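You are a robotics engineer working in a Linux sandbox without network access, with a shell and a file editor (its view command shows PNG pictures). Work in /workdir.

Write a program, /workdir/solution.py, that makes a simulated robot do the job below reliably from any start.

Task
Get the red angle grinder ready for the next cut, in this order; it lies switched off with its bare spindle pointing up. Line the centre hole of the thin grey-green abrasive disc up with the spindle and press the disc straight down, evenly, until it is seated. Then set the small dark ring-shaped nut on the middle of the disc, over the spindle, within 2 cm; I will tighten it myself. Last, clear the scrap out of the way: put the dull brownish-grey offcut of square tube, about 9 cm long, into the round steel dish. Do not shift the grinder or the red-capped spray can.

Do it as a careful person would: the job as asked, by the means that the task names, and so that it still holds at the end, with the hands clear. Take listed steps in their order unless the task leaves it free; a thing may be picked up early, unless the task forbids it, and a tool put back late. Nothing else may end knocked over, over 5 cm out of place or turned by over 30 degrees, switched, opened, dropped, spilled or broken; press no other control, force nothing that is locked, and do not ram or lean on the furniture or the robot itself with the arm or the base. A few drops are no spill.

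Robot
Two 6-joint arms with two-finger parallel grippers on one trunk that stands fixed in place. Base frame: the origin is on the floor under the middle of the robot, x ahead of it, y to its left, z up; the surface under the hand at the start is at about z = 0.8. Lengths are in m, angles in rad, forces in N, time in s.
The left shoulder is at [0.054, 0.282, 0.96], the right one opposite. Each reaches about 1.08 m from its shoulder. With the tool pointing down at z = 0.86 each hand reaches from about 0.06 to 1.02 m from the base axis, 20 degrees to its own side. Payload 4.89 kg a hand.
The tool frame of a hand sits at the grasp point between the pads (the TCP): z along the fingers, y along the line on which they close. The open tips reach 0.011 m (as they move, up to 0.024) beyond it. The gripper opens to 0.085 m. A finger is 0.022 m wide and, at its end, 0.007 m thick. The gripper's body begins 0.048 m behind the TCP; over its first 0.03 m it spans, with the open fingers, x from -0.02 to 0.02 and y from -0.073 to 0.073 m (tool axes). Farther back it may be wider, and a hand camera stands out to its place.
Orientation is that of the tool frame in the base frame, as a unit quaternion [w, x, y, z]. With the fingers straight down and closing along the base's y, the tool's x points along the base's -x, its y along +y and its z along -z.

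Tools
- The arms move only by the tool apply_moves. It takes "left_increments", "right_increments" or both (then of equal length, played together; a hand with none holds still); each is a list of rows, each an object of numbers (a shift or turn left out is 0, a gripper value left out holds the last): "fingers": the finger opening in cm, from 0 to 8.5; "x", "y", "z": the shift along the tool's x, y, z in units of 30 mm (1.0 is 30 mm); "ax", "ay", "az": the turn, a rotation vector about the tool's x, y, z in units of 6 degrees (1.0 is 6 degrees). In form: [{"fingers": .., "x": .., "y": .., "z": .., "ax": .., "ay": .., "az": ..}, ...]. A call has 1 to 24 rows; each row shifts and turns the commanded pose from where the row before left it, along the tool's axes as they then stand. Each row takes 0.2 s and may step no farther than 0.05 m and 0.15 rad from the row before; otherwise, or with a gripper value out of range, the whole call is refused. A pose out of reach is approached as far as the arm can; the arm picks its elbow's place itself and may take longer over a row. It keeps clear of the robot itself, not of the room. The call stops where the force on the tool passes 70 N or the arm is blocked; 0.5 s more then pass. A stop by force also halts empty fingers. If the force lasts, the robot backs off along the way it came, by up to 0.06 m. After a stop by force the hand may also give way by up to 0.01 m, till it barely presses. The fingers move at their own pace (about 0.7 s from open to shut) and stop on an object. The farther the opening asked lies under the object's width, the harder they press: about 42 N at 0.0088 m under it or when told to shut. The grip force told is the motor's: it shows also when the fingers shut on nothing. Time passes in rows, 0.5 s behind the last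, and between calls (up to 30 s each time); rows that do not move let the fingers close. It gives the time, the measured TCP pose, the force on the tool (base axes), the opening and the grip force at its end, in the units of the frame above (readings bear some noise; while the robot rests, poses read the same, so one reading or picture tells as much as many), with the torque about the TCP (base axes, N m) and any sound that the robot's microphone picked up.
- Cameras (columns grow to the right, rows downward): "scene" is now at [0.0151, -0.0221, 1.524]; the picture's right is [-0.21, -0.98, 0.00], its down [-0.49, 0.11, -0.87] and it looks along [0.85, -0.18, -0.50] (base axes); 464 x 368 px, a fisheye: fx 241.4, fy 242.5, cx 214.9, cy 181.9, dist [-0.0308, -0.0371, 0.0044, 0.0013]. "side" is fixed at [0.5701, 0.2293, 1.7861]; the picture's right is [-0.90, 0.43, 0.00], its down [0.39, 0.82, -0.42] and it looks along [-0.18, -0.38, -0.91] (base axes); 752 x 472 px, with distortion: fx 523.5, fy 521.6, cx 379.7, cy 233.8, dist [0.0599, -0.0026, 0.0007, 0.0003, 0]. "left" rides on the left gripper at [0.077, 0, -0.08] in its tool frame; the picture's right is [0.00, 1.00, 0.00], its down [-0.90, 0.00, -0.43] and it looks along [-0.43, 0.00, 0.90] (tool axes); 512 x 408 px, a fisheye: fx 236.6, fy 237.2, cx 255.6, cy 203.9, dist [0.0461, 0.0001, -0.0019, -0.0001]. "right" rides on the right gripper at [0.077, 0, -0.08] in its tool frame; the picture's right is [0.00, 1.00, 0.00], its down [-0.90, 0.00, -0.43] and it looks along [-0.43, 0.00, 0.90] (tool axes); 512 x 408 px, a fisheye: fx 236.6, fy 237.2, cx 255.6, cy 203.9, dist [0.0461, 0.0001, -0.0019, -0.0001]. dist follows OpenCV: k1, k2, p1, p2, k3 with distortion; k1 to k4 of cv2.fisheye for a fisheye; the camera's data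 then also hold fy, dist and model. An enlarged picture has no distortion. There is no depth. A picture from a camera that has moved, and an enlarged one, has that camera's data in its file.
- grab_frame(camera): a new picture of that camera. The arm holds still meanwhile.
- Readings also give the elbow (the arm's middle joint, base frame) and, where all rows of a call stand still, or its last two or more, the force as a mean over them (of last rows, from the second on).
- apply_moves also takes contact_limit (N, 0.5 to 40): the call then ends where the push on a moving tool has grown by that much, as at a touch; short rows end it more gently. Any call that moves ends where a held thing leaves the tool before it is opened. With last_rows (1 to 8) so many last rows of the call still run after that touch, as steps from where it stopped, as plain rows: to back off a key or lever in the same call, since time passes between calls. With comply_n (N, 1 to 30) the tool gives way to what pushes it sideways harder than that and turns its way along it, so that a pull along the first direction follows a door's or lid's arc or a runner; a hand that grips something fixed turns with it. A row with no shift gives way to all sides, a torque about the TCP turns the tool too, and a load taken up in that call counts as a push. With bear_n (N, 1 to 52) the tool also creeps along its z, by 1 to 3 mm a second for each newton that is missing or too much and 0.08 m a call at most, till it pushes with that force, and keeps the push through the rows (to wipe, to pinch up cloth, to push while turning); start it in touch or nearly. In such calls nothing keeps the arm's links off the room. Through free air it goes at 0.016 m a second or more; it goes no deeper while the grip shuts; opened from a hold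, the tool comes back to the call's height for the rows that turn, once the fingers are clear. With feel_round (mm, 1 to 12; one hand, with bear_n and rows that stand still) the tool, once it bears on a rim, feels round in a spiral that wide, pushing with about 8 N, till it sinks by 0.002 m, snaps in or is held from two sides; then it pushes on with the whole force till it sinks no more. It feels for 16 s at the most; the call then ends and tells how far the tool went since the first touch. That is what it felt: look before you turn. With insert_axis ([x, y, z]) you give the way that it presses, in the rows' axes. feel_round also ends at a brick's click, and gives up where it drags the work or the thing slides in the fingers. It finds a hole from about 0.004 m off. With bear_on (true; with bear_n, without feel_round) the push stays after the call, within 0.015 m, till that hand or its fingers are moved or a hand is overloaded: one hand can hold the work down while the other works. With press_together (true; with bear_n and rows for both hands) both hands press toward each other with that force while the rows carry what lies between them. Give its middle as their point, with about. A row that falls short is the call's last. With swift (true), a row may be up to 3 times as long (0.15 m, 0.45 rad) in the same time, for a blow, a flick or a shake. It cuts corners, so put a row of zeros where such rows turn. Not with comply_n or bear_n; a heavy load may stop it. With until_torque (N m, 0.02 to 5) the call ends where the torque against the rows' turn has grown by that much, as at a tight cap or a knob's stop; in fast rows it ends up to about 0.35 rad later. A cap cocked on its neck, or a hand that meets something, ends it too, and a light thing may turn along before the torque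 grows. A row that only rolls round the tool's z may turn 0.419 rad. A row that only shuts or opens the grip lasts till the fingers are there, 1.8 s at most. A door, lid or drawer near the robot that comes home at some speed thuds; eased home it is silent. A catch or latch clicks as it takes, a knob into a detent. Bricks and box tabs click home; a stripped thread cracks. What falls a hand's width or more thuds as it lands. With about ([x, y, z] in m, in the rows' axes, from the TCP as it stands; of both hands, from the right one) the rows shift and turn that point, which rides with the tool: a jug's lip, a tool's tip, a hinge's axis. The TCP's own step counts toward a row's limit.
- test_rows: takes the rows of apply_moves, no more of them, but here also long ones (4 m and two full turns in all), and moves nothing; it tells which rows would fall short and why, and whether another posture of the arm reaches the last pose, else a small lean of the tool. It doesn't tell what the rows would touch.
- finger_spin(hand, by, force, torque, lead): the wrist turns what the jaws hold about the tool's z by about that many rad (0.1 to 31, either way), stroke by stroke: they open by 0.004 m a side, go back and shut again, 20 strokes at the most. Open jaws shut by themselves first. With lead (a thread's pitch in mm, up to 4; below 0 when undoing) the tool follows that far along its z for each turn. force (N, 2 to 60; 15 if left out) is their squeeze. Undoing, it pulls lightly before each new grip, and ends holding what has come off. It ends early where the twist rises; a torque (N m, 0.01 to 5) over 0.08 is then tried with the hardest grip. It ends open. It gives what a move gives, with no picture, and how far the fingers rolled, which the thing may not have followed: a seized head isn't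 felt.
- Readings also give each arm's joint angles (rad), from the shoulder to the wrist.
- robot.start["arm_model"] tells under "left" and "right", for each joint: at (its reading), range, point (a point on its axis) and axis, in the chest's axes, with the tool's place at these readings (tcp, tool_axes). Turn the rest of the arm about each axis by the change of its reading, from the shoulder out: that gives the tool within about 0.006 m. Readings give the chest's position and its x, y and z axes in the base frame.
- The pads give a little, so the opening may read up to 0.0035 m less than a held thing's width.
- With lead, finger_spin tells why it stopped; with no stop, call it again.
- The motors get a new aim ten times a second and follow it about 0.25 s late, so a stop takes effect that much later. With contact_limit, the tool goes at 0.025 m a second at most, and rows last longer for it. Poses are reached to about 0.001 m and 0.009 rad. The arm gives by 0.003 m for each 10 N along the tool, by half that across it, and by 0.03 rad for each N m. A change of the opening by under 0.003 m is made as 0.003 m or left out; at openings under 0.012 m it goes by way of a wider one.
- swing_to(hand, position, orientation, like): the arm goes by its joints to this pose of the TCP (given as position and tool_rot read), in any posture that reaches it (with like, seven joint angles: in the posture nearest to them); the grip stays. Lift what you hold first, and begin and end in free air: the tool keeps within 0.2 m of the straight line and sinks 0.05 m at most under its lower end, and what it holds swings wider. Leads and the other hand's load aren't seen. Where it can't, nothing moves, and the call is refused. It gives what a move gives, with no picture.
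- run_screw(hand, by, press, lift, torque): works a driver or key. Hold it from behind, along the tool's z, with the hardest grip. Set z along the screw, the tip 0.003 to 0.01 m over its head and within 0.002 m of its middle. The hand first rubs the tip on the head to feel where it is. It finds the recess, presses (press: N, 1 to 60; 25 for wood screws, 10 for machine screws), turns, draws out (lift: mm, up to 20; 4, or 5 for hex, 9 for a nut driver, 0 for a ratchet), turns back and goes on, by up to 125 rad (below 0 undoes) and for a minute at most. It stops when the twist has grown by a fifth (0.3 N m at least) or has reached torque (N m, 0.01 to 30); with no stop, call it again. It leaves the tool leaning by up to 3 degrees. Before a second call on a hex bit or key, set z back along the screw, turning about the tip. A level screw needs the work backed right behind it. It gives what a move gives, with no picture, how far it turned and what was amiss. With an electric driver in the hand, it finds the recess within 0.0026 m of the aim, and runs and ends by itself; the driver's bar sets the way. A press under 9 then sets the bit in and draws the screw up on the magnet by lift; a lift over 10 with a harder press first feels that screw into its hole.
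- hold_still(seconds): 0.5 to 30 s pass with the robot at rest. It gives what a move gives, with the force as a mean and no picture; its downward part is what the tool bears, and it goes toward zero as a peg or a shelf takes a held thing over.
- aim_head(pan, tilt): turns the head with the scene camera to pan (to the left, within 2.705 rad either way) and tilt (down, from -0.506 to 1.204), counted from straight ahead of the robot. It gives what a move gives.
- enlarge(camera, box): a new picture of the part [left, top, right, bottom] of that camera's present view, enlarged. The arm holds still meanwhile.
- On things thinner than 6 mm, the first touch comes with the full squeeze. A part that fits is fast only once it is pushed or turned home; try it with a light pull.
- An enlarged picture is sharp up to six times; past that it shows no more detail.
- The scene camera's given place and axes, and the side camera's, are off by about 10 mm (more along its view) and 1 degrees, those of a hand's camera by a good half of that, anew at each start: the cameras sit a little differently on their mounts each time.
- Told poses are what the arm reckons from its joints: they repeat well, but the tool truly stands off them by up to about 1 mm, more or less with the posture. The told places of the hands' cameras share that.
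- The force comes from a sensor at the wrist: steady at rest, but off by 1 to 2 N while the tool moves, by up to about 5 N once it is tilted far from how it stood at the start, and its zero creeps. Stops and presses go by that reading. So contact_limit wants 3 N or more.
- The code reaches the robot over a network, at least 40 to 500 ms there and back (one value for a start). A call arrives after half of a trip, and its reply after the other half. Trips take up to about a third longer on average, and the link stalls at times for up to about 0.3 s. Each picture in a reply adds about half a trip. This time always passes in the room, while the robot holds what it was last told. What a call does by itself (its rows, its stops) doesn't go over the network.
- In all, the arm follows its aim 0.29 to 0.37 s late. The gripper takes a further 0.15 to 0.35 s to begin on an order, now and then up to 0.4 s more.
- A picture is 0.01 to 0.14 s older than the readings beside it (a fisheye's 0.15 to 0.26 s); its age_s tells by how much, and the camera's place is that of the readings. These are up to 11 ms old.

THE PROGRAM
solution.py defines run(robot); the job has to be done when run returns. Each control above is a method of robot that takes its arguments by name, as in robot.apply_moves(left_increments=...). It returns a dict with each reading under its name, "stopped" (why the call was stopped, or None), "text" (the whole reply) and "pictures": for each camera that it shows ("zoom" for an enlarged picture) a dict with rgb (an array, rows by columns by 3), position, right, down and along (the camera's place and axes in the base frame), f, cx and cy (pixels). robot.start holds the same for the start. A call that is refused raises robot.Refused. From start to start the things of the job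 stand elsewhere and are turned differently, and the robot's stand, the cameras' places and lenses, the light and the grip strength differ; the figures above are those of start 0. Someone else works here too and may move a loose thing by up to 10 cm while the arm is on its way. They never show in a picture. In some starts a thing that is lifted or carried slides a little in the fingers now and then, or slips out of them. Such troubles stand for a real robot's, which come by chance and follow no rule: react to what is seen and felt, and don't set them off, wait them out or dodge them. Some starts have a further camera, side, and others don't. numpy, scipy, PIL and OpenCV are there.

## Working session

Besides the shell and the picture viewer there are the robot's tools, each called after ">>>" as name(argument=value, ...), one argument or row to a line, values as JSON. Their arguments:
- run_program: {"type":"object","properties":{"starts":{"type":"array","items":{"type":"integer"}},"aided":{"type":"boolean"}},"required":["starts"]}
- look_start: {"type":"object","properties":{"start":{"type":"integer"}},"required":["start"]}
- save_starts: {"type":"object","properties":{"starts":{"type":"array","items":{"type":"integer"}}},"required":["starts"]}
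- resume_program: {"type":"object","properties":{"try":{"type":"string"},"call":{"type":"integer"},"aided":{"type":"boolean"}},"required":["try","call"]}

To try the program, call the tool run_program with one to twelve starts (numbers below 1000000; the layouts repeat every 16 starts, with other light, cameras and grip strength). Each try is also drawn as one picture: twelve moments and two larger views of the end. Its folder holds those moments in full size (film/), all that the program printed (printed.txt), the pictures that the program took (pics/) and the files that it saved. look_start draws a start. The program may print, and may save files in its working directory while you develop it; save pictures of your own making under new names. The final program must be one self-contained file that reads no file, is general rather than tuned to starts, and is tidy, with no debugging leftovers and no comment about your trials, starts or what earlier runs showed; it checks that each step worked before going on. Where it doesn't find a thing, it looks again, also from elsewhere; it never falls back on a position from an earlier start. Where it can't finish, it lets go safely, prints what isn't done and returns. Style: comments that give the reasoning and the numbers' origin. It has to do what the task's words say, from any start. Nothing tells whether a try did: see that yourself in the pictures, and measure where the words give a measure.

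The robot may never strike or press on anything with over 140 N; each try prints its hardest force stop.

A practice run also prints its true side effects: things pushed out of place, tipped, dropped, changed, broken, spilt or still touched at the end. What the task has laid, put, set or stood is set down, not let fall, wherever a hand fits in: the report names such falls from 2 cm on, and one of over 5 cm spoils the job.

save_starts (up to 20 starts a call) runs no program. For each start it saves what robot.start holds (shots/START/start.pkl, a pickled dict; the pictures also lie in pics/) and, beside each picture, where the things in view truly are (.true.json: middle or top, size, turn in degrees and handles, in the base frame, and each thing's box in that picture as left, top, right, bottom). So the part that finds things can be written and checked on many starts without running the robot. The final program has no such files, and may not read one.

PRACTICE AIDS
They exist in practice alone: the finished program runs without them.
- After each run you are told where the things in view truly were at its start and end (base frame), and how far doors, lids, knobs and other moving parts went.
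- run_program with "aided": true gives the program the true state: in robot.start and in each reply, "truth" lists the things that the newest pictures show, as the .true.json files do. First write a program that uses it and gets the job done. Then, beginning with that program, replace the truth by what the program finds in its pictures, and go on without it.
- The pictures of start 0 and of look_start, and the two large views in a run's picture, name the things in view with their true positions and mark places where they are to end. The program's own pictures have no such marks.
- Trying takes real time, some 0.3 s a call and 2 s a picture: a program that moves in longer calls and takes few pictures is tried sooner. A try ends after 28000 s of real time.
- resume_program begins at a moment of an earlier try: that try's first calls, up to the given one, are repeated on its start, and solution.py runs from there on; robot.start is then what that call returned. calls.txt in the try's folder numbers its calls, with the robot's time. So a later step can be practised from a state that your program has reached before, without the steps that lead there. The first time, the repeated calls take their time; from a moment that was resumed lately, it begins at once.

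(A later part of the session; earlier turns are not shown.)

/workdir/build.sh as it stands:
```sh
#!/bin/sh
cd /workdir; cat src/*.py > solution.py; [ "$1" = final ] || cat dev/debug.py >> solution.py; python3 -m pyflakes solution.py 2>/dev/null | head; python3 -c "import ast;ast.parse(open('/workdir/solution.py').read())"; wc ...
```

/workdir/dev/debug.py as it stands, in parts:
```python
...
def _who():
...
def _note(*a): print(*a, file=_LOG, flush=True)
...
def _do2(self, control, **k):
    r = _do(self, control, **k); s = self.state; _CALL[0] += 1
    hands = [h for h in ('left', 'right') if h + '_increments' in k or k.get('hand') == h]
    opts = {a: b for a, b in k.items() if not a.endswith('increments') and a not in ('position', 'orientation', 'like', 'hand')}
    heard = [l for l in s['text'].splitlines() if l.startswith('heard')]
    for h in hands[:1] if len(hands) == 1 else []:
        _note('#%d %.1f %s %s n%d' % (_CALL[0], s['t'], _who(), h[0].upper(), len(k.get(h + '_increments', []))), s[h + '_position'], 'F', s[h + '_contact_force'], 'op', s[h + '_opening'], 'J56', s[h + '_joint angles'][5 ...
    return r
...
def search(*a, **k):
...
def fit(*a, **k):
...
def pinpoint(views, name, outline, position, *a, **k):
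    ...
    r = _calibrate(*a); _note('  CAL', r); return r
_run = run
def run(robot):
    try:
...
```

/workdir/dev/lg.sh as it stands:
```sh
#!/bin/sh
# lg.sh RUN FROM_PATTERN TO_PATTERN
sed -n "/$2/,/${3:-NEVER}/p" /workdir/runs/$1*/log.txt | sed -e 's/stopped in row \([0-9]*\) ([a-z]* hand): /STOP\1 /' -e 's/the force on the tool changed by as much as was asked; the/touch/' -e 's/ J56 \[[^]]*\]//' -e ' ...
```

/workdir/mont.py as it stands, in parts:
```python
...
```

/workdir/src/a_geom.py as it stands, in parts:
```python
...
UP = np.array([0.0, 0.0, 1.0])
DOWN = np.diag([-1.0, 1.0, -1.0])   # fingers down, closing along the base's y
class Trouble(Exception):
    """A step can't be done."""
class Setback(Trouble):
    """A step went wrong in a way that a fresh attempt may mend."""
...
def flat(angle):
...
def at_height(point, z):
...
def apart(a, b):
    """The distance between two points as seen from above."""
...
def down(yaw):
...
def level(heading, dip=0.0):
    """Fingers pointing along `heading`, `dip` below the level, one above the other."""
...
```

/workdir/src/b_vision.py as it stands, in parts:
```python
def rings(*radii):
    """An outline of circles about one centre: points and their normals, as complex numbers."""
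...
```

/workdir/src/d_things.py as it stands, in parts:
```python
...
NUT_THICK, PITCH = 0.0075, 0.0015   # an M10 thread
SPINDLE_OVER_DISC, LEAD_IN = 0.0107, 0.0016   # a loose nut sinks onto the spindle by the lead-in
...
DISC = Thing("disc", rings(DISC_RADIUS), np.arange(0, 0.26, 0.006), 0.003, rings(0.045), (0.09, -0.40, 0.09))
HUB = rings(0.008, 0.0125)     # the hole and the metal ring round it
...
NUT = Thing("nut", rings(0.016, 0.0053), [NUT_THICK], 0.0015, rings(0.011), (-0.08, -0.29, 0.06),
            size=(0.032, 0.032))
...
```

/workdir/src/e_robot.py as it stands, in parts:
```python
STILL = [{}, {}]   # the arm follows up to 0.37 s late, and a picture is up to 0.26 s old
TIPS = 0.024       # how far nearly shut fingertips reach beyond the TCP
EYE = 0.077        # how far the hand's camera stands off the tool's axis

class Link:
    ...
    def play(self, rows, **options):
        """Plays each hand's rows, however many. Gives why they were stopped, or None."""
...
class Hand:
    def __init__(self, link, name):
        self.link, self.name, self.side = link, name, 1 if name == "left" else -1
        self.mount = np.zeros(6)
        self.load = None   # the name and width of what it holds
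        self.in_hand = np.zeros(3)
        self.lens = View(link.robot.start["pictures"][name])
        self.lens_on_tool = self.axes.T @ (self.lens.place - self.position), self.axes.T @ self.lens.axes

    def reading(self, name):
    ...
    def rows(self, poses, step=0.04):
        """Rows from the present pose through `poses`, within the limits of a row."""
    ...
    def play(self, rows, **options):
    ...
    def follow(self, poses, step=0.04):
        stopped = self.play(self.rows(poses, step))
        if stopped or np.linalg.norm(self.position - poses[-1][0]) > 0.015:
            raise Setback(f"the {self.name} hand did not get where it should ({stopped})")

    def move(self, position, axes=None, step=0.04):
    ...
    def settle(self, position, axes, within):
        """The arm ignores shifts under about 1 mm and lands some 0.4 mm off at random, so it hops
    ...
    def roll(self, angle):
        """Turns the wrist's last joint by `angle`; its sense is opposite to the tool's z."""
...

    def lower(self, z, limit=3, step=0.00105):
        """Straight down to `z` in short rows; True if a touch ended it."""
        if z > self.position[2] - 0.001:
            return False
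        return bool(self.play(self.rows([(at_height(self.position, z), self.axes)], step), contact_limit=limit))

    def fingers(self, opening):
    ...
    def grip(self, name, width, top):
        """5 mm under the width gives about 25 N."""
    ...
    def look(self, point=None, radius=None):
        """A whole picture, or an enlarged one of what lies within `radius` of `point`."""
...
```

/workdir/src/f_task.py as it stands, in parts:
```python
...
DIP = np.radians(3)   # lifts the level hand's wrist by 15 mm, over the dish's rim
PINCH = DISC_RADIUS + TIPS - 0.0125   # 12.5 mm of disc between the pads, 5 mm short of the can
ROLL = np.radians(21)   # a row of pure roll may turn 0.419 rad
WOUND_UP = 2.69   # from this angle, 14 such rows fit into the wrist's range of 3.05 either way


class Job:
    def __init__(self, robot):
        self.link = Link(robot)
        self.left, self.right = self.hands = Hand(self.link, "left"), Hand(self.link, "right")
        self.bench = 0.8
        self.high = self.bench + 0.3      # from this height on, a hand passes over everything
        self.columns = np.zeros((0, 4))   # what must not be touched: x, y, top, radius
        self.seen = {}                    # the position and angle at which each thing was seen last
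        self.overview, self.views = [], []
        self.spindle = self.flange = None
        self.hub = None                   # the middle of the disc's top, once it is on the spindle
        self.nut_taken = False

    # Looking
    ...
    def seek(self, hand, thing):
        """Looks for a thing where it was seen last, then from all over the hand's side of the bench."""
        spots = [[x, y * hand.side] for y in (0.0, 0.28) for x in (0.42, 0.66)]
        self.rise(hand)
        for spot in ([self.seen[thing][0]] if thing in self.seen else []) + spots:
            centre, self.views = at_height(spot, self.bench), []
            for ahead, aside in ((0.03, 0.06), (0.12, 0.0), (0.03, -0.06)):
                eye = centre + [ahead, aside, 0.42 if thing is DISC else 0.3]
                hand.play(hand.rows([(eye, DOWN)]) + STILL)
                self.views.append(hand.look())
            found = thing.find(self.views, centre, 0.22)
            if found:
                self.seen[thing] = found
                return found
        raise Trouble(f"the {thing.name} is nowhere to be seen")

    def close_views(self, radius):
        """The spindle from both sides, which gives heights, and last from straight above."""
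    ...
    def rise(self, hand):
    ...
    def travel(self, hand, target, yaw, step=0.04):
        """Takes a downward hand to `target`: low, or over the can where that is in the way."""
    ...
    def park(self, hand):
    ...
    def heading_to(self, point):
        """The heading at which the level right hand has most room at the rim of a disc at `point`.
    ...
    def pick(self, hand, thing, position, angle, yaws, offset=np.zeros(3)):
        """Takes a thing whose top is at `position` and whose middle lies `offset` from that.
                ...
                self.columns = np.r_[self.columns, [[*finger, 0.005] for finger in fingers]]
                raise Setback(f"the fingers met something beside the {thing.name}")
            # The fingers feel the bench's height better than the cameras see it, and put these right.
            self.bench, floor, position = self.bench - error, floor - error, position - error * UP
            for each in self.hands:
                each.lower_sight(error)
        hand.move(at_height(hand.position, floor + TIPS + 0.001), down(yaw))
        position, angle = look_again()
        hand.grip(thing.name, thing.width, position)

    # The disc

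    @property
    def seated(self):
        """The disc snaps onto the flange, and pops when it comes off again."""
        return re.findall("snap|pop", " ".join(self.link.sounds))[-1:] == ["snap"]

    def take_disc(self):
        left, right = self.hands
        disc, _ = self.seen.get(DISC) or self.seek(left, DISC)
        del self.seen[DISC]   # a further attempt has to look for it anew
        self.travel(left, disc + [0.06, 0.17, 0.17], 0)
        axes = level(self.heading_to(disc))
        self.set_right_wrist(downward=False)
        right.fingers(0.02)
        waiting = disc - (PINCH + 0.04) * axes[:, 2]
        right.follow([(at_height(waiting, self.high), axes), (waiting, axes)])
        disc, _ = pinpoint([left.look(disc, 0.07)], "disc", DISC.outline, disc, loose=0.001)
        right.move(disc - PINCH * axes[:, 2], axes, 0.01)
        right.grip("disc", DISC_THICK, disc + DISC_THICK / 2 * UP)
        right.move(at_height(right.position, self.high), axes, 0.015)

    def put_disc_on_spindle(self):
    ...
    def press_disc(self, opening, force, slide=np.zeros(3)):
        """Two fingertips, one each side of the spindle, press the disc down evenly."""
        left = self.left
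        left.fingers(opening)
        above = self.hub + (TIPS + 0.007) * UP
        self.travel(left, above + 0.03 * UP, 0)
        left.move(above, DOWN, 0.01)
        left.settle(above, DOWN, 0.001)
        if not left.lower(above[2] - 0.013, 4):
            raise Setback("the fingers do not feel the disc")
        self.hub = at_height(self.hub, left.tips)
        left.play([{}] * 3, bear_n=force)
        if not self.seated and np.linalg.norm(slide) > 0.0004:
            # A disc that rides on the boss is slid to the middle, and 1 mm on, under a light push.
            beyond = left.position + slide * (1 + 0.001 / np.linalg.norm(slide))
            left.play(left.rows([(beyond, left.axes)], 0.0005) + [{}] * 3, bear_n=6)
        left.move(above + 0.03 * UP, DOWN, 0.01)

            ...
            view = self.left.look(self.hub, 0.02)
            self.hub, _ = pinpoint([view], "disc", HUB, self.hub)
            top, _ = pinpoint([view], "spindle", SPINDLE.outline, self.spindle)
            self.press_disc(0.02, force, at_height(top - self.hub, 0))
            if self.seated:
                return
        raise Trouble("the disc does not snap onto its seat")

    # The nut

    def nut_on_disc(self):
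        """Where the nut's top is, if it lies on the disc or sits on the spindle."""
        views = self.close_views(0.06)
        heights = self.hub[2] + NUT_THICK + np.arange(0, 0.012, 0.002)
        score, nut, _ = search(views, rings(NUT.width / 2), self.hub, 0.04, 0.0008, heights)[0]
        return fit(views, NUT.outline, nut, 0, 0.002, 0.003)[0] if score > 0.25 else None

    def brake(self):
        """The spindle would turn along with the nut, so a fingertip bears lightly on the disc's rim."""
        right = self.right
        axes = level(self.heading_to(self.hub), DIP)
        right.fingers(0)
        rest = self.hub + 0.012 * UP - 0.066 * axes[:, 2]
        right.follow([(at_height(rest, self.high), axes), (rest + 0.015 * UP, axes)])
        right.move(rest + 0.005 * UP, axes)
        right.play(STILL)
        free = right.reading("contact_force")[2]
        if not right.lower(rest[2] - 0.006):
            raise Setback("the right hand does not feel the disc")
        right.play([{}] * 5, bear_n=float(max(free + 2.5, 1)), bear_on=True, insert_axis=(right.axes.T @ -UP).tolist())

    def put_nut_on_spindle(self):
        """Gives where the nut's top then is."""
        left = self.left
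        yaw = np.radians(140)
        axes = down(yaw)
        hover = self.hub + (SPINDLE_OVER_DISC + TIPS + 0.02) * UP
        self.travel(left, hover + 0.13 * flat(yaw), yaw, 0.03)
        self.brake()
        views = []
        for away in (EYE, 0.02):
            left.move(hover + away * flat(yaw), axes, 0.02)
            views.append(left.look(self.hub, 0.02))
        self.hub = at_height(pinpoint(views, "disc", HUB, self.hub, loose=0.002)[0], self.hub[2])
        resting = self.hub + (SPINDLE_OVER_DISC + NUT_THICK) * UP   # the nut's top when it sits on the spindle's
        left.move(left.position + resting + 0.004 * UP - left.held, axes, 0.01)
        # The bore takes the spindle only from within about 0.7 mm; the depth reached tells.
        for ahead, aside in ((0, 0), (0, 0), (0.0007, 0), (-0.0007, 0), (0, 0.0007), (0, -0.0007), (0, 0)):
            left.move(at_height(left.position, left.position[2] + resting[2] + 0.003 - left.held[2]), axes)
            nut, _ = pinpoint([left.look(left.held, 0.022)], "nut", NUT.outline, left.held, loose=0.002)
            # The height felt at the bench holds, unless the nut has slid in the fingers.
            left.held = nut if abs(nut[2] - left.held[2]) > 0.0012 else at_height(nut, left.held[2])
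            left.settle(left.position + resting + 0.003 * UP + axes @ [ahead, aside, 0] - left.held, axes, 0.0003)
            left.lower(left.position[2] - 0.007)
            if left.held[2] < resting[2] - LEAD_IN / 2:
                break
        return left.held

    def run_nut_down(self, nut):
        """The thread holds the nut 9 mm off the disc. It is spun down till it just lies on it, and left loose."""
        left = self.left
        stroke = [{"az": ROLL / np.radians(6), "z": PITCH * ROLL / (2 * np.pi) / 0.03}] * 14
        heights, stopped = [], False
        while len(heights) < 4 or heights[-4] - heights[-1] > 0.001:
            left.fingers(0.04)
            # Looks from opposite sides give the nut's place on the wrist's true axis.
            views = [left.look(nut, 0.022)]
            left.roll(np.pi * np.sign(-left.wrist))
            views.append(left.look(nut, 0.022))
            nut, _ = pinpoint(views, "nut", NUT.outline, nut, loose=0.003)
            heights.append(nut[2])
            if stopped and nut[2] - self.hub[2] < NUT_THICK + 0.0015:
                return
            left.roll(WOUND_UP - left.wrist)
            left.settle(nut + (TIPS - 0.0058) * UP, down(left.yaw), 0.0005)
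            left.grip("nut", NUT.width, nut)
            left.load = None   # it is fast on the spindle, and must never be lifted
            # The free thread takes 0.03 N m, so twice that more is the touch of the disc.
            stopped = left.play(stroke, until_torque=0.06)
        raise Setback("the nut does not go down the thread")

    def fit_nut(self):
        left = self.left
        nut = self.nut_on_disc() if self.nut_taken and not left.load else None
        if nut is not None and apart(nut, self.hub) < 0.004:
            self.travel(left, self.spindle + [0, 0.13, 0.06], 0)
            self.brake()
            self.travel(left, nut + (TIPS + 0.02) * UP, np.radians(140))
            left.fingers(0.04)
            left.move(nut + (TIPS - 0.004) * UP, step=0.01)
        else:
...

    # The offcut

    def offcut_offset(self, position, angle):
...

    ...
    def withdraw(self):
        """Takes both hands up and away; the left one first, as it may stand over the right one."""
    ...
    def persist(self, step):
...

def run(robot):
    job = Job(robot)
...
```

```bash
cd /workdir; python3 - <<'E'
import re
p='src/e_robot.py'; s=open(p).read()
s=s.replace('''        self.in_hand = np.zeros(3)
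        self.lens =''','''        self.in_hand = np.zeros(3)
        self.unloaded = 0.0   # the upward force that it reads in free air
        self.lens =''')
s=s.replace('''        stopped = self.play(self.rows(poses, step))
''','''        stopped = self.play(self.rows(poses, step) + STILL)
''')
s=s.replace('''        if z > self.position[2] - 0.001:
            return False
        return bool(self.play(self.rows([(at_height(self.position, z), self.axes)], step), contact_limit=limit))
''','''        self.unloaded = self.reading("contact_force")[2]
        return z < self.position[2] - 0.001 and self.feel(at_height(self.position, z), limit, step)

    def bear(self, force, rows=(), **options):
        """Pushes down with `force` through the rows. Gives the height of what the tips bear on."""
        self.play(STILL + list(rows) + STILL, bear_n=float(max(self.unloaded + force, 1)), **options)
        return self.tips + GIVE * (self.reading("contact_force")[2] - self.unloaded)
''')
s=s.replace('''    def lower(self, z, limit=3, step=0.00105):
        """Straight down to `z` in short rows; True if a touch ended it."""
''','''    def feel(self, position, limit, step=0.00105):
        """Toward `position` in short rows; True if a push of `limit` ended it."""
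        return bool(self.play(self.rows([(position, self.axes)], step), contact_limit=limit))

    def lower(self, z, limit=3, step=0.00105):
''')
s=s.replace('''EYE = 0.077 ''','''GIVE = 0.0003      # how far the arm gives along the tool for each newton
EYE = 0.077 ''')
open(p,'w').write(s)

p='src/f_task.py'; s=open(p).read()
a=s.index('    # The nut\n'); b=s.index('    # The offcut\n')
s=s[:a]+'''    # The nut

    def nut_on_disc(self):
        """Where the nut's top is, if it lies on the disc or sits on the spindle."""
        views = self.close_views(0.06)
        self.hub = at_height(pinpoint(views, "disc", DISC.outline, self.hub)[0], self.hub[2])
        heights = self.hub[2] + NUT_THICK + np.arange(0, 0.012, 0.002)
        score, nut, _ = search(views, rings(NUT.width / 2), self.hub, 0.04, 0.0008, heights)[0]
        return fit(views, NUT.outline, nut, 0, 0.002, 0.003)[0] if score > 0.25 else None

    def brake(self):
        """The spindle would turn along with the nut, so a fingertip bears lightly on the disc's rim."""
        right = self.right
        axes = level(self.heading_to(self.hub), DIP)
        right.fingers(0)
        rest = self.hub + 0.012 * UP - 0.066 * axes[:, 2]
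        right.follow([(at_height(rest, self.high), axes), (rest + 0.015 * UP, axes)])
        right.move(rest + 0.005 * UP, axes)
        if not right.lower(rest[2] - 0.011):
            raise Setback("the right hand does not feel the disc")
        right.bear(2.5, bear_on=True, insert_axis=(right.axes.T @ -UP).tolist())

    def start_nut(self):
        """Sets the held nut on the spindle and starts its thread. Gives where its top then is."""
        left = self.left
        yaw = np.radians(140)   # the wrist is wound up, ready for a stroke
        axes = down(yaw)
        hover = self.hub + (SPINDLE_OVER_DISC + TIPS + 0.02) * UP
        self.travel(left, hover + 0.13 * flat(yaw), yaw, 0.03)
        self.brake()
        views = []
        for away in (EYE, 0.02):
            left.move(hover + away * flat(yaw), axes, 0.02)
            views.append(left.look(self.hub, 0.02))
        hub, _ = pinpoint(views, "disc", HUB, self.hub, loose=0.002)
        resting = hub + (SPINDLE_OVER_DISC + NUT_THICK) * UP   # the nut's top when it lies on the spindle's
        left.move(left.position + resting + 0.004 * UP - left.held, axes, 0.01)
        # The bore finds the spindle from about 1 mm off.
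        for ahead in (0, 0.001, -0.001):
            left.held, _ = pinpoint([left.look(left.held, 0.022)], "nut", NUT.outline, left.held, loose=0.001)
            left.settle(left.position + resting + 0.003 * UP + ahead * axes[:, 0] - left.held, axes, 0.0004)
            left.lower(left.position[2] - 0.008)
            left.bear(3, STROKE)
            nut, _ = pinpoint([left.look(left.held, 0.022)], "nut", NUT.outline, left.held, loose=0.002)
            # On the thread it is now 2.8 mm lower; where the picture leaves a doubt, a light pull tells.
            if nut[2] < resting[2] - 0.0015 or left.feel(left.position + 0.006 * UP, 4):
                left.fingers(NUT.width + 0.008)
                left.move(left.position + 0.015 * UP, step=0.01)
                return nut
            left.roll(WOUND_UP - left.wrist)
        self.put_back(left)
        raise Setback("the nut does not go onto the spindle")

    def run_nut_down(self, nut):
        """The thread holds the nut 9 mm off the disc, so it is spun down. Two fingertips on its top
        do that: they slip before they could tighten it or drag the grinder, as a grip would."""
        left = self.left
        left.fingers(0.018)
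        gaps = []
        while len(gaps) < 4 or gaps[-4] - gaps[-1] > 0.001:
            left.roll(WOUND_UP - left.wrist)
            left.settle(nut + (TIPS + 0.003) * UP, down(left.yaw), 0.0008)
            if not left.lower(left.position[2] - 0.008):
                raise Setback("the fingers do not feel the nut")
            gaps.append(left.bear(5, STROKE) - self.disc_felt - NUT_THICK)
            left.move(left.position + 0.005 * UP)
            # A free stroke gains 1.2 mm.
            if len(gaps) > 1 and gaps[-1] < 0.0012 and gaps[-2] - gaps[-1] < 0.0006:
                return
            nut, _ = pinpoint([left.look(nut, 0.022)], "nut", NUT.outline, nut, loose=0.002)
        raise Setback("the nut does not go down the thread")

    def fit_nut(self):
        left = self.left
        nut = self.nut_on_disc() if "nut" in self.homes and not left.load else None
        if nut is not None and apart(nut, self.hub) < 0.003:
            self.travel(left, self.spindle + [0, 0.13, 0.06], 0)
            self.brake()
            self.travel(left, nut + (TIPS + 0.015) * UP, 0)
        else:
            if not left.load:
                nut = self.seek(left, NUT)[0] if nut is None else nut
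                self.pick(left, NUT, nut, 0, np.radians(np.arange(-90, 136, 15)))
            nut = self.start_nut()
        self.run_nut_down(nut)
        self.withdraw()
        if not self.seated:
            self.press_disc(0.04, 10)
        nut = self.nut_on_disc()
        if nut is None or apart(nut, self.hub) > 0.003 or nut[2] - self.hub[2] > NUT_THICK + 0.004 or not self.seated:
            raise Setback("the nut does not lie on the seated disc")
        self.park(left)

'''+s[b:]
s=s.replace('''ROLL = np.radians(21)   # a row of pure roll may turn 0.419 rad
WOUND_UP = 2.69   # from this angle, 14 such rows fit into the wrist's range of 3.05 either way
''','''STROKE = [{"az": 3.5}] * 14   # 294 degrees clockwise; a row of pure roll may turn 24
WOUND_UP = 2.69   # from this angle, a stroke fits into the wrist's range of 3.05 either way
''')
s=s.replace('''        self.nut_taken = False
''','''        self.disc_felt = None             # that top's height as the left fingertips feel it
        self.homes = {}                   # the hand's pose where each thing was first taken
''')
s=s.replace('''        hand.grip(thing.name, thing.width, position)

''','''        hand.grip(thing.name, thing.width, position)
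        self.homes.setdefault(thing.name, (hand.position, hand.axes))

    def put_back(self, hand):
        """Sets what a hand holds down where it was first taken."""
        name, width = hand.load
        position, axes = self.homes[name]
        self.rise(hand)
        hand.follow([(at_height(position, self.high), axes), (position + 0.02 * UP, axes)], 0.02)
        hand.lower(position[2] - 0.002, step=0.002)
        hand.fingers(width + 0.012)

''')
s=s.replace('''        right.move(at_height(right.position, self.high), axes, 0.015)
''','''        self.homes.setdefault("disc", (right.position, axes))
        right.move(at_height(right.position, self.high), axes, 0.015)
''')
s=s.replace('''        left.play([{}] * 3, bear_n=force)
''','''        self.disc_felt = left.bear(force)
''')
s=s.replace('''            left.play(left.rows([(beyond, left.axes)], 0.0005) + [{}] * 3, bear_n=6)
''','''            self.disc_felt = left.bear(6, left.rows([(beyond, left.axes)], 0.0005))
''')
s=s.replace("hand.play(hand.rows([(eye, DOWN)]) + STILL)","hand.play(hand.rows([(eye, DOWN)]) + STILL)")
a=s.index('def run(robot)')
s=s[:a].rstrip()+'''

    def let_go(self):
        for hand in self.hands:
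            if hand.load:
                self.put_back(hand)
        self.withdraw()


def run(robot):
    job = Job(robot)
    steps = [(job.survey, "finding the things"), (job.fit_disc, "seating the disc"),
             (job.fit_nut, "setting the nut on the disc"), (job.clear_offcut, "putting the offcut into the dish")]
    while steps:
        try:
            job.persist(steps[0][0])
        except (Trouble, robot.Refused) as trouble:
            print(f"Giving up: {trouble}. Not done: {', '.join(name for _, name in steps)}.")
            try:
                job.persist(job.let_go)
            except (Trouble, robot.Refused) as further:
                print(f"The hands could not be taken clear: {further}.")
            return
        del steps[0]
    print("The disc is seated, the nut lies loose on it, and the offcut is in the dish.")
'''
open(p,'w').write(s)
E
python3 - <<'E'
p='/workdir/dev/debug.py'; s=open(p).read()
s=s.replace("if 'until_torque' in k else []))","if 'bear_n' in k else []))")
s=s.replace("opts = {a: b for a, b in k.items() if not a.endswith('increments') and a not in ('position', 'orientation', 'like', 'hand')}","opts = {a: round(b, 1) for a, b in k.items() if not a.endswith('increments') and a not in ('position', 'orientation', 'like', 'hand', 'insert_axis')}")
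s=s.replace("_run = run\n","""_init = Trouble.__init__
def _init2(self, *a):
    _init(self, *a); _note('!! TROUBLE', _who(), *a)
Trouble.__init__ = _init2
_run = run
""")
open(p,'w').write(s)
E
./build.sh
```

```text
1070 solution.py
```

>>> run_program(
  starts=[0,1,2,3],
  aided=true,
)

```text
start 0: the program ran to its end; ended at 363 s after 194 calls; force stops 0; side effects: none; picture: runs/024_start0/film.png
truly, at the start (base frame, m): grinder spindle middle [0.492, 0.175, 0.875], turned to -0.0 degrees (shut 0.0, open 360.0); knurled flange nut middle [0.55, 0.04, 0.804], turned 90.0 degrees; spare abrasive disc middle [0.67, -0.1, 1.0], turned 90.0 degrees; dull tube offcut middle [0.4, -0.014, 0.81], turned 90.0 degrees; steel parts dish middle [0.371, -0.288, 0.821], turned -87.0 degrees; lid middle [0.67, -0.1, 0.973], turned 90.0 degrees; marked wedge middle [0.665, 0.319, 0.838], turned 152.0 degrees; spindle lock button middle [0.524, 0.173, 0.842], slid to -0.0 (shut 0.0, open 0.004); welded chair frame middle [0.726, 0.276, 0.813], turned 138.0 degrees; tape measure middle [0.521, -0.218, 0.818], turned 113.0 degrees; spray can middle [0.67, -0.1, 0.889], turned 90.0 degrees; tape hook middle [0.568, -0.244, 0.818], slid to -0.0 (shut 0.0, open 1.0); grinder switch middle [0.394, 0.213, 0.83], slid to 0.0 (shut 0.0, open 0.013); angle grinder middle [0.371, 0.181, 0.834], turned -3.0 degrees; earth clamp middle [0.727, -0.385, 0.909], turned 96.0 degrees; earth clamp lever middle [0.733, -0.433, 0.926], turned to -0.3 degrees (shut -4.0, open 36.0)
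truly, at the end (base frame, m): grinder spindle middle [0.492, 0.173, 0.875], turned to -112.2 degrees (shut 0.0, open 360.0); knurled flange nut middle [0.492, 0.172, 0.882], turned 136.0 degrees; spare abrasive disc middle [0.492, 0.173, 0.877], turned 12.0 degrees; dull tube offcut middle [0.371, -0.293, 0.824], turned 90.0 degrees; steel parts dish middle [0.371, -0.288, 0.821], turned -87.0 degrees; lid middle [0.67, -0.1, 0.973], turned 90.0 degrees; spindle lock button middle [0.524, 0.172, 0.842], slid to -0.0 (shut 0.0, open 0.004); tape lock middle [0.529, -0.253, 0.818], slid to 0.0 (shut 0.0, open 0.012); earth clamp middle [0.727, -0.385, 0.909], turned 96.0 degrees; marked wedge middle [0.665, 0.319, 0.838], turned 152.0 degrees; tape measure middle [0.521, -0.218, 0.818], turned 113.0 degrees; earth clamp lever middle [0.733, -0.433, 0.926], turned to -0.3 degrees (shut -4.0, open 36.0); grinder switch middle [0.394, 0.213, 0.832], slid to -0.0 (shut 0.0, open 0.013); angle grinder middle [0.371, 0.181, 0.834], turned -3.0 degrees; spray can middle [0.67, -0.1, 0.889], turned 90.0 degrees; combination square middle [0.416, -0.46, 0.809], turned 164.0 degrees
truly, parts that move: grinder spindle turns from 0 (shut) to 360 (open) degrees: -0 at the start, -112.5 to 0.5 on the way, -112.2 at the end; spindle lock button slides from 0 (shut) to 4 (open) mm: -0 at the start, -0 to -0 on the way, -0 at the end; tape hook slides from 0 (shut) to 1000 (open) mm: -0 at the start, -0 to -0 on the way, -0 at the end; grinder switch slides from 0 (shut) to 13 (open) mm: 0 at the start, 0 to 0 on the way, -0 at the end; earth clamp lever turns from -4 (shut) to 36 (open) degrees: -0.3 at the start, -0.3 to -0.3 on the way, -0.3 at the end; tape lock slides from 0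 (shut) to 12 (open) mm: 0 at the start, 0 to 0 on the way, 0 at the end; mains switch turns from 0 (shut) to 90 (open) degrees: 90 at the start, 90 to 90 on the way, 90 at the end; long tube tail turns from -30 (shut) to 90 (open) degrees: -0 at the start, -0 to -0 on the way, -0 at the end
The disc is seated, the nut lies loose on it, and the offcut is in the dish.

start 1: the program ran to its end; ended at 665 s after 394 calls; force stops 0; side effects: none; picture: runs/024_start1/film.png
truly, at the start (base frame, m): grinder spindle middle [0.492, 0.125, 0.875], turned to -0.0 degrees (shut 0.0, open 360.0); knurled flange nut middle [0.55, -0.01, 0.804], turned 90.0 degrees; spare abrasive disc middle [0.67, -0.15, 1.0], turned 90.0 degrees; dull tube offcut middle [0.4, -0.064, 0.81], turned 90.0 degrees; steel parts dish middle [0.38, -0.25, 0.821], turned 90.0 degrees; lid middle [0.67, -0.15, 0.973], turned 90.0 degrees; spindle lock button middle [0.524, 0.123, 0.842], slid to -0.0 (shut 0.0, open 0.004); angle grinder middle [0.371, 0.131, 0.834], turned -3.0 degrees; grinder switch middle [0.394, 0.163, 0.83], slid to 0.0 (shut 0.0, open 0.013); spray can middle [0.67, -0.15, 0.889], turned 90.0 degrees; tape measure middle [0.521, -0.268, 0.818], turned 113.0 degrees; earth clamp middle [0.727, -0.435, 0.909], turned 96.0 degrees
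truly, at the end (base frame, m): grinder spindle middle [0.492, 0.122, 0.875], turned to -63.3 degrees (shut 0.0, open 360.0); knurled flange nut middle [0.492, 0.122, 0.882], turned -103.0 degrees; spare abrasive disc middle [0.492, 0.122, 0.877], turned 72.0 degrees; dull tube offcut middle [0.4, -0.068, 0.81], turned 90.0 degrees; steel parts dish middle [0.38, -0.25, 0.821], turned 90.0 degrees; lid middle [0.67, -0.15, 0.973], turned 90.0 degrees; tape measure middle [0.521, -0.268, 0.818], turned 113.0 degrees; marked wedge middle [0.665, 0.269, 0.838], turned 152.0 degrees; spray can middle [0.67, -0.15, 0.889], turned 90.0 degrees; earth clamp middle [0.727, -0.435, 0.909], turned 96.0 degrees; spindle lock button middle [0.524, 0.121, 0.842], slid to -0.0 (shut 0.0, open 0.004); earth clamp lever middle [0.733, -0.483, 0.926], turned to -0.3 degrees (shut -4.0, open 36.0); grinder switch middle [0.395, 0.163, 0.832], slid to -0.0 (shut 0.0, open 0.013); wrist strap middle [0.494, -0.156, 0.803]; angle grinder middle [0.371, 0.13, 0.834], turned -4.0 degrees; combination square middle [0.416, -0.51, 0.809], turned 164.0 degrees
truly, parts that move: grinder spindle turns from 0 (shut) to 360 (open) degrees: -0 at the start, -63.9 to 0.2 on the way, -63.3 at the end; spindle lock button slides from 0 (shut) to 4 (open) mm: -0 at the start, -0 to -0 on the way, -0 at the end; grinder switch slides from 0 (shut) to 13 (open) mm: 0 at the start, 0 to 0 on the way, -0 at the end; earth clamp lever turns from -4 (shut) to 36 (open) degrees: -0.3 at the start, -0.3 to -0.3 on the way, -0.3 at the end; tape lock slides from 0 (shut) to 12 (open) mm: 0 at the start, 0 to 0 on the way, 0 at the end; tape hook slides from 0 (shut) to 1000 (open) mm: -0 at the start, -0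 to -0 on the way, -0 at the end; mains switch turns from 0 (shut) to 90 (open) degrees: 90 at the start, 90 to 90 on the way, 90 at the end; long tube tail turns from -30 (shut) to 90 (open) degrees: -0 at the start, -0 to -0 on the way, -0 at the end
Trying again: the nut has slipped out of the fingers.
Trying again: the nut has slipped out of the fingers.
Trying again: the nut is not where it was.
Trying again: the offcut does not come to rest on the dish's floor.
Trying again: the offcut does not come to rest on the dish's floor.
Trying again: the offcut does not come to rest on the dish's floor.
Trying again: the offcut does not come to rest on the dish's floor.
Trying again: the offcut does not come to rest on the dish's floor.
Giving up: it went wrong time after time. Not done: putting the offcut into the dish.

start 2: the program ran to its end; ended at 362 s after 194 calls; force stops 0; side effects: none; picture: runs/024_start2/film.png
truly, at the start (base frame, m): grinder spindle middle [0.542, 0.175, 0.875], turned to -0.0 degrees (shut 0.0, open 360.0); knurled flange nut middle [0.6, 0.04, 0.804], turned 90.0 degrees; spare abrasive disc middle [0.72, -0.1, 1.0], turned 90.0 degrees; dull tube offcut middle [0.45, -0.014, 0.81], turned 90.0 degrees; steel parts dish middle [0.43, -0.2, 0.821], turned 90.0 degrees; lid middle [0.72, -0.1, 0.973], turned 90.0 degrees; tape measure middle [0.571, -0.218, 0.818], turned 113.0 degrees; tape lock middle [0.579, -0.253, 0.818], slid to 0.0 (shut 0.0, open 0.012); spray can middle [0.72, -0.1, 0.889], turned 90.0 degrees; earth clamp middle [0.777, -0.385, 0.909], turned 96.0 degrees; earth clamp lever middle [0.783, -0.433, 0.926], turned to -0.3 degrees (shut -4.0, open 36.0); wrist strap middle [0.544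, -0.106, 0.803]; angle grinder middle [0.421, 0.181, 0.834], turned -3.0 degrees; grinder switch middle [0.444, 0.213, 0.83], slid to 0.0 (shut 0.0, open 0.013)
truly, at the end (base frame, m): grinder spindle middle [0.542, 0.172, 0.875], turned to -8.1 degrees (shut 0.0, open 360.0); knurled flange nut middle [0.542, 0.172, 0.882], turned -119.0 degrees; spare abrasive disc middle [0.542, 0.172, 0.877], turned 126.0 degrees; dull tube offcut middle [0.428, -0.2, 0.824], turned 89.0 degrees; steel parts dish middle [0.43, -0.2, 0.821], turned 90.0 degrees; grinder switch middle [0.445, 0.213, 0.832], slid to -0.0 (shut 0.0, open 0.013); tape lock middle [0.579, -0.253, 0.818], slid to 0.0 (shut 0.0, open 0.012); tape measure middle [0.571, -0.218, 0.818], turned 113.0 degrees; lid middle [0.72, -0.1, 0.973], turned 90.0 degrees; angle grinder middle [0.421, 0.18, 0.834], turned -3.0 degrees; marked wedge middle [0.715, 0.319, 0.838], turned 152.0 degrees; earth clamp middle [0.777, -0.385, 0.909], turned 96.0 degrees; earth clamp lever middle [0.783, -0.433, 0.926], turned to -0.3 degrees (shut -4.0, open 36.0); combination square middle [0.466, -0.46, 0.809], turned 164.0 degrees; rule lock nut middle [0.474, -0.487, 0.812], turned to 0.0 degrees (shut 0.0, open 120.0); spray can middle [0.72, -0.1, 0.889], turned 90.0 degrees
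truly, parts that move: grinder spindle turns from 0 (shut) to 360 (open) degrees: -0 at the start, -8.6 to -0 on the way, -8.1 at the end; tape lock slides from 0 (shut) to 12 (open) mm: 0 at the start, 0 to 0 on the way, 0 at the end; earth clamp lever turns from -4 (shut) to 36 (open) degrees: -0.3 at the start, -0.3 to -0.3 on the way, -0.3 at the end; grinder switch slides from 0 (shut) to 13 (open) mm: 0 at the start, 0 to 0 on the way, -0 at the end; spindle lock button slides from 0 (shut) to 4 (open) mm: -0 at the start, -0 to -0 on the way, -0 at the end; tape hook slides from 0 (shut) to 1000 (open) mm: -0 at the start, -0 to -0 on the way, -0 at the end; mains switch turns from 0 (shut) to 90 (open) degrees: 90 at the start, 90 to 90 on the way, 90 at the end; long tube tail turns from -30 (shut) to 90 (open) degrees: -0 at the start, -0 to -0 on the way, -0 at the end
The disc is seated, the nut lies loose on it, and the offcut is in the dish.

start 3: the program ran to its end; ended at 416 s after 216 calls; force stops 0; side effects: none; picture: runs/024_start3/film.png
truly, at the start (base frame, m): grinder spindle middle [0.492, 0.175, 0.875], turned to -0.0 degrees (shut 0.0, open 360.0); knurled flange nut middle [0.55, 0.04, 0.804], turned 90.0 degrees; spare abrasive disc middle [0.67, -0.1, 1.0], turned 90.0 degrees; dull tube offcut middle [0.4, -0.014, 0.81], turned 90.0 degrees; steel parts dish middle [0.38, -0.2, 0.821], turned 90.0 degrees; lid middle [0.67, -0.1, 0.973], turned 90.0 degrees; spray can middle [0.67, -0.1, 0.889], turned 90.0 degrees; spindle lock button middle [0.524, 0.173, 0.842], slid to -0.0 (shut 0.0, open 0.004); tape measure middle [0.521, -0.218, 0.818], turned 113.0 degrees; angle grinder middle [0.371,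 0.181, 0.834], turned -3.0 degrees; grinder switch middle [0.394, 0.213, 0.83], slid to 0.0 (shut 0.0, open 0.013); wrist strap middle [0.494, -0.106, 0.803]; marked wedge middle [0.665, 0.319, 0.838], turned 152.0 degrees; earth clamp middle [0.727, -0.385, 0.909], turned 96.0 degrees; earth clamp lever middle [0.733, -0.433, 0.926], turned to -0.3 degrees (shut -4.0, open 36.0); welded chair frame middle [0.726, 0.276, 0.813], turned 138.0 degrees
truly, at the end (base frame, m): grinder spindle middle [0.492, 0.172, 0.875], turned to -18.0 degrees (shut 0.0, open 360.0); knurled flange nut middle [0.492, 0.172, 0.882], turned -142.0 degrees; spare abrasive disc middle [0.492, 0.172, 0.877], turned 116.0 degrees; dull tube offcut middle [0.379, -0.205, 0.824], turned 90.0 degrees; steel parts dish middle [0.38, -0.2, 0.821], turned 90.0 degrees; lid middle [0.67, -0.1, 0.973], turned 90.0 degrees; tape lock middle [0.529, -0.253, 0.818], slid to 0.0 (shut 0.0, open 0.012); spindle lock button middle [0.524, 0.171, 0.842], slid to -0.0 (shut 0.0, open 0.004); earth clamp middle [0.727, -0.385, 0.909], turned 96.0 degrees; tape measure middle [0.521, -0.218, 0.818], turned 113.0 degrees; marked wedge middle [0.665, 0.319, 0.838], turned 152.0 degrees; earth clamp lever middle [0.733, -0.433, 0.926], turned to -0.3 degrees (shut -4.0, open 36.0); grinder switch middle [0.395, 0.213, 0.832], slid to -0.0 (shut 0.0, open 0.013); angle grinder middle [0.371, 0.181, 0.834], turned -4.0 degrees; spray can middle [0.67, -0.1, 0.889], turned 90.0 degrees; combination square middle [0.416, -0.46, 0.809], turned 164.0 degrees
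truly, parts that move: grinder spindle turns from 0 (shut) to 360 (open) degrees: -0 at the start, -18.9 to 0.4 on the way, -18 at the end; spindle lock button slides from 0 (shut) to 4 (open) mm: -0 at the start, -0 to -0 on the way, -0 at the end; grinder switch slides from 0 (shut) to 13 (open) mm: 0 at the start, 0 to 0 on the way, -0 at the end; earth clamp lever turns from -4 (shut) to 36 (open) degrees: -0.3 at the start, -0.3 to -0.3 on the way, -0.3 at the end; tape hook slides from 0 (shut) to 1000 (open) mm: -0 at the start, -0 to -0 on the way, -0 at the end; tape lock slides from 0 (shut) to 12 (open) mm: 0 at the start, 0 to 0 on the way, 0 at the end; rule lock nut turns from 0 (shut) to 120 (open) degrees: 0 at the start, 0 to 0 on the way, 0 at the end; mains switch turns from 0 (shut) to 90 (open) degrees: 90 at the start, 90 to 90 on the way, 90 at the end
Trying again: the nut is not where it was.
The disc is seated, the nut lies loose on it, and the offcut is in the dish.
```

```bash
cd /workdir; for s in 0 2; do sh dev/lg.sh 024_start$s 'FIND dish \[[0-9][0-9] ' | cut -c1-175 | tail -16; echo; done; sh dev/lg.sh 024_start1 'FIND dish \[[0-9][0-9] ' | cut -c1-175 | head -22; cat dev/vv.py; ls runs/024_start0/*.pkl | tail -1; ls runs/024_start1/*.pkl | tail -1
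```

```text
import sys,pickle,glob
sys.path.insert(0,'/workdir')
from mont import mont
import cv2
d=glob.glob('/workdir/runs/'+sys.argv[1]+'*')[0]; cols=int(sys.argv[2]); sc=float(sys.argv[3])
ims=[]
for n in sys.argv[4:]:
    r=pickle.load(open(f'{d}/v{int(n):03d}.pkl','rb')); im=r['picture']['rgb'].copy()
    cv2.putText(im,n,(5,25),0,0.8,(255,255,0),2); ims.append(im)
    print(n,r['who'],{k[:9]:(v['centre'],v.get('tilt',v.get('axis'))) for k,v in r['truth'].items() if k in('spare abrasive disc','knurled flange nut','grinder spindle')})
mont(ims,cols,'/tmp/v.png',sc)
runs/024_start0/v053.pkl
runs/024_start1/v129.pkl
```

```bash
cd /workdir; for s in 0 2; do sh dev/lg.sh 024_start$s 'set_right_wrist' | grep -A40 'FIND dish' | cut -c1-175 | tail -19; echo; done; sh dev/lg.sh 024_start1 'set_right_wrist' | grep -m1 -A26 'FIND dish'| cut -c1-175 | tail -15; python3 dev/vv.py 024_start0 3 0.8 44 49 50 51 52 53 >/dev/null
```

```text
#177 331.0 pick:710 R n6 [0.4018 -0.0122 0.8632] F [0.1 -0.6 -0.5] op 0.036 
 PIN pick:709 offcut [50] -> [ 0.4011 -0.0235 0.8199] 90 [0.61] 0.79 TRUE [0.4 -0.014 0.81] 0
#179 332.5 pick:710 R n3 [0.4008 -0.0129 0.8521] F [-0.1 -0.2 -0.4] op 0.036 
#180 338.1 pick:712 R n24 [0.4013 -0.0125 0.8282] F [0.3 0.0 -0.4] op 0.036 cl3 
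#181 340.3 pick:712 R n11 [0.4011 -0.0126 0.8226] F [0.1 0.2 0.0] op 0.036 cl3 STOP8 touch 
#182 341.6 pick:722 R n3 [0.4011 -0.0124 0.8247] F [-0.3 -0.2 -0.4] op 0.036 
 PIN pick:723 offcut [51] -> [ 0.4011 -0.0227 0.8196] 90 [0.52] 0.58 TRUE [0.4 -0.014 0.81] 0
#184 343.1 pick:724 R n1 [0.4011 -0.0125 0.8247] F [-0.3 -0.3 -0.6] op 0.022 
#185 347.0 travel:660 R n16 [0.3713 -0.2865 0.8908] F [0.1 0.0 -1.3] op 0.022 
 PIN clear_offcut:933 dish [52] -> [ 0.3704 -0.2903 0.8419] -3 [0.43] 0.4 TRUE [0.371 -0.288 0.821] 0
#187 348.8 clear_offcut:934 R n4 [0.3705 -0.2906 0.8734] F [0.1 0.2 -1.0] op 0.022 
#188 351.1 clear_offcut:935 R n8 [0.3706 -0.2904 0.8422] F [0.0 -0.2 -1.2] op 0.022 cl3 
#189 353.0 clear_offcut:935 R n22 [0.3704 -0.2906 0.8388] F [-0.1 -0.1 0.3] op 0.022 cl3 STOP6 touch 
#190 354.3 clear_offcut:938 R n1 [0.3704 -0.2906 0.8387] F [-0.2 -0.4 -0.5] op 0.0344 
#191 356.4 clear_offcut:939 R n7 [0.37 -0.2906 0.939] F [0.0 -0.1 -0.8] op 0.0344 
 PIN clear_offcut:941 dish [53] -> [ 0.3718 -0.2868 0.8419] -2 [0.55] 0.65 TRUE [0.371 -0.288 0.821] 0
 PIN clear_offcut:942 offcut [53] -> [ 0.372 -0.3009 0.8337] -90 [0.56] 0.59 TRUE [0.371 -0.293 0.824] 0
#193 358.6 rise:650 R n6 [0.3697 -0.2896 1.0844] F [0.2 -0.2 -1.0] op 0.0344 
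#194 362.6 travel:660 R n16 [0.5205 -0.2998 1.1153] F [0.2 -0.3 -0.8] op 0.0344 

#177 330.9 pick:710 R n6 [0.4488 -0.0142 0.8641] F [0.4 -0.4 1.1] op 0.036 
 PIN pick:709 offcut [51] -> [ 0.4486 -0.0251 0.8198] 90 [0.64] 0.64 TRUE [0.45 -0.014 0.81] 0
#179 332.3 pick:710 R n3 [0.4482 -0.015 0.8513] F [0.2 -0.6 1.2] op 0.036 
#180 337.8 pick:712 R n24 [0.448 -0.0144 0.8275] F [0.2 -0.5 0.7] op 0.036 cl3 
#181 339.7 pick:712 R n10 [0.448 -0.0142 0.8231] F [0.1 -0.6 1.2] op 0.036 cl3 STOP6 touch 
#182 340.9 pick:722 R n3 [0.4482 -0.0142 0.8251] F [0.4 -0.5 0.3] op 0.036 
 PIN pick:723 offcut [52] -> [ 0.4485 -0.0228 0.8201] 90 [0.6] 0.65 TRUE [0.45 -0.014 0.81] 0
#184 343.0 pick:724 R n1 [0.4482 -0.0142 0.8252] F [0.4 -0.5 0.5] op 0.022 
#185 346.5 travel:660 R n14 [0.4299 -0.2006 0.8907] F [0.0 -0.2 -0.3] op 0.022 
 PIN clear_offcut:933 dish [53] -> [ 0.4282 -0.1999 0.8418] -1 [0.41] 0.74 TRUE [0.43 -0.2 0.821] 0
#187 348.1 clear_offcut:934 R n4 [0.428 -0.1999 0.8741] F [-0.1 -0.5 0.1] op 0.022 
#188 350.6 clear_offcut:935 R n9 [0.4283 -0.1997 0.8413] F [0.4 0.2 -0.1] op 0.022 cl3 
#189 352.1 clear_offcut:935 R n21 [0.428 -0.1999 0.8394] F [0.6 -0.3 1.2] op 0.022 cl3 STOP4 touch 
#190 353.4 clear_offcut:938 R n1 [0.428 -0.1999 0.8394] F [0.2 -0.2 0.8] op 0.0345 
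#191 355.5 clear_offcut:939 R n7 [0.428 -0.2 0.9393] F [0.6 -0.3 0.1] op 0.0345 
 PIN clear_offcut:941 dish [54] -> [ 0.4287 -0.201 0.8418] 0 [0.51] 0.65 TRUE [0.43 -0.2 0.821] 0
 PIN clear_offcut:942 offcut [54] -> [ 0.4265 -0.2113 0.8343] 89 [0.59] 0.61 TRUE [0.428 -0.2 0.824] 0
#193 357.7 rise:650 R n6 [0.4287 -0.2005 1.0853] F [-0.1 -0.1 0.0] op 0.0345 
#194 361.6 travel:660 R n16 [0.5205 -0.3 1.1147] F [0.2 0.2 0.8] op 0.0345 

#252 457.4 pick:712 R n11 [0.4001 -0.0616 0.8229] F [-0.1 0.0 -0.2] op 0.036 cl3 STOP7 touch 
#253 458.8 pick:722 R n3 [0.4002 -0.0617 0.8249] F [-0.1 1.1 0.1] op 0.036 
 PIN pick:723 offcut [76] -> [ 0.3998 -0.0719 0.8199] 90 [0.54] 0.6 TRUE [0.4 -0.064 0.81] 0
#255 460.4 pick:724 R n1 [0.4001 -0.0617 0.8249] F [-0.6 0.5 -0.2] op 0.022 
#256 463.9 travel:660 R n14 [0.3789 -0.2492 0.8895] F [-0.4 1.3 -1.3] op 0.022 
 PIN clear_offcut:933 dish [77] -> [ 0.3792 -0.2525 0.8413] 0 [0.42] 0.38 TRUE [0.38 -0.25 0.821] 0
#258 465.9 clear_offcut:934 R n4 [0.3788 -0.2527 0.8743] F [-0.4 0.6 -0.7] op 0.022 
#259 468.6 clear_offcut:935 R n9 [0.3799 -0.2526 0.8434] F [0.0 0.8 0.3] op 0.022 cl3 STOP9 touch 
!! TROUBLE clear_offcut:936 the offcut does not come to rest on the dish's floor
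#260 470.6 travel:660 L n6 [0.5201 0.2992 1.1156] F [-0.2 0.1 -0.4] op 0.0397 
#261 473.2 rise:650 R n9 [0.3792 -0.2524 1.0856] F [0.0 0.7 -1.3] op 0.022 
#262 477.2 travel:660 R n16 [0.5196 -0.2997 1.1158] F [-0.5 -0.1 -1.4] op 0.022 
#263 479.1 seek:630 R n6 [0.4085 -0.1896 1.1007] F [0.0 0.6 -1.2] op 0.022 
#265 481.1 seek:630 R n5 [0.5003 -0.2498 1.1] F [0.3 0.8 -1.2] op 0.022 
#267 483.0 seek:630 R n5 [0.409 -0.3082 1.0993] F [-0.2 1.1 -1.2] op 0.022 
```

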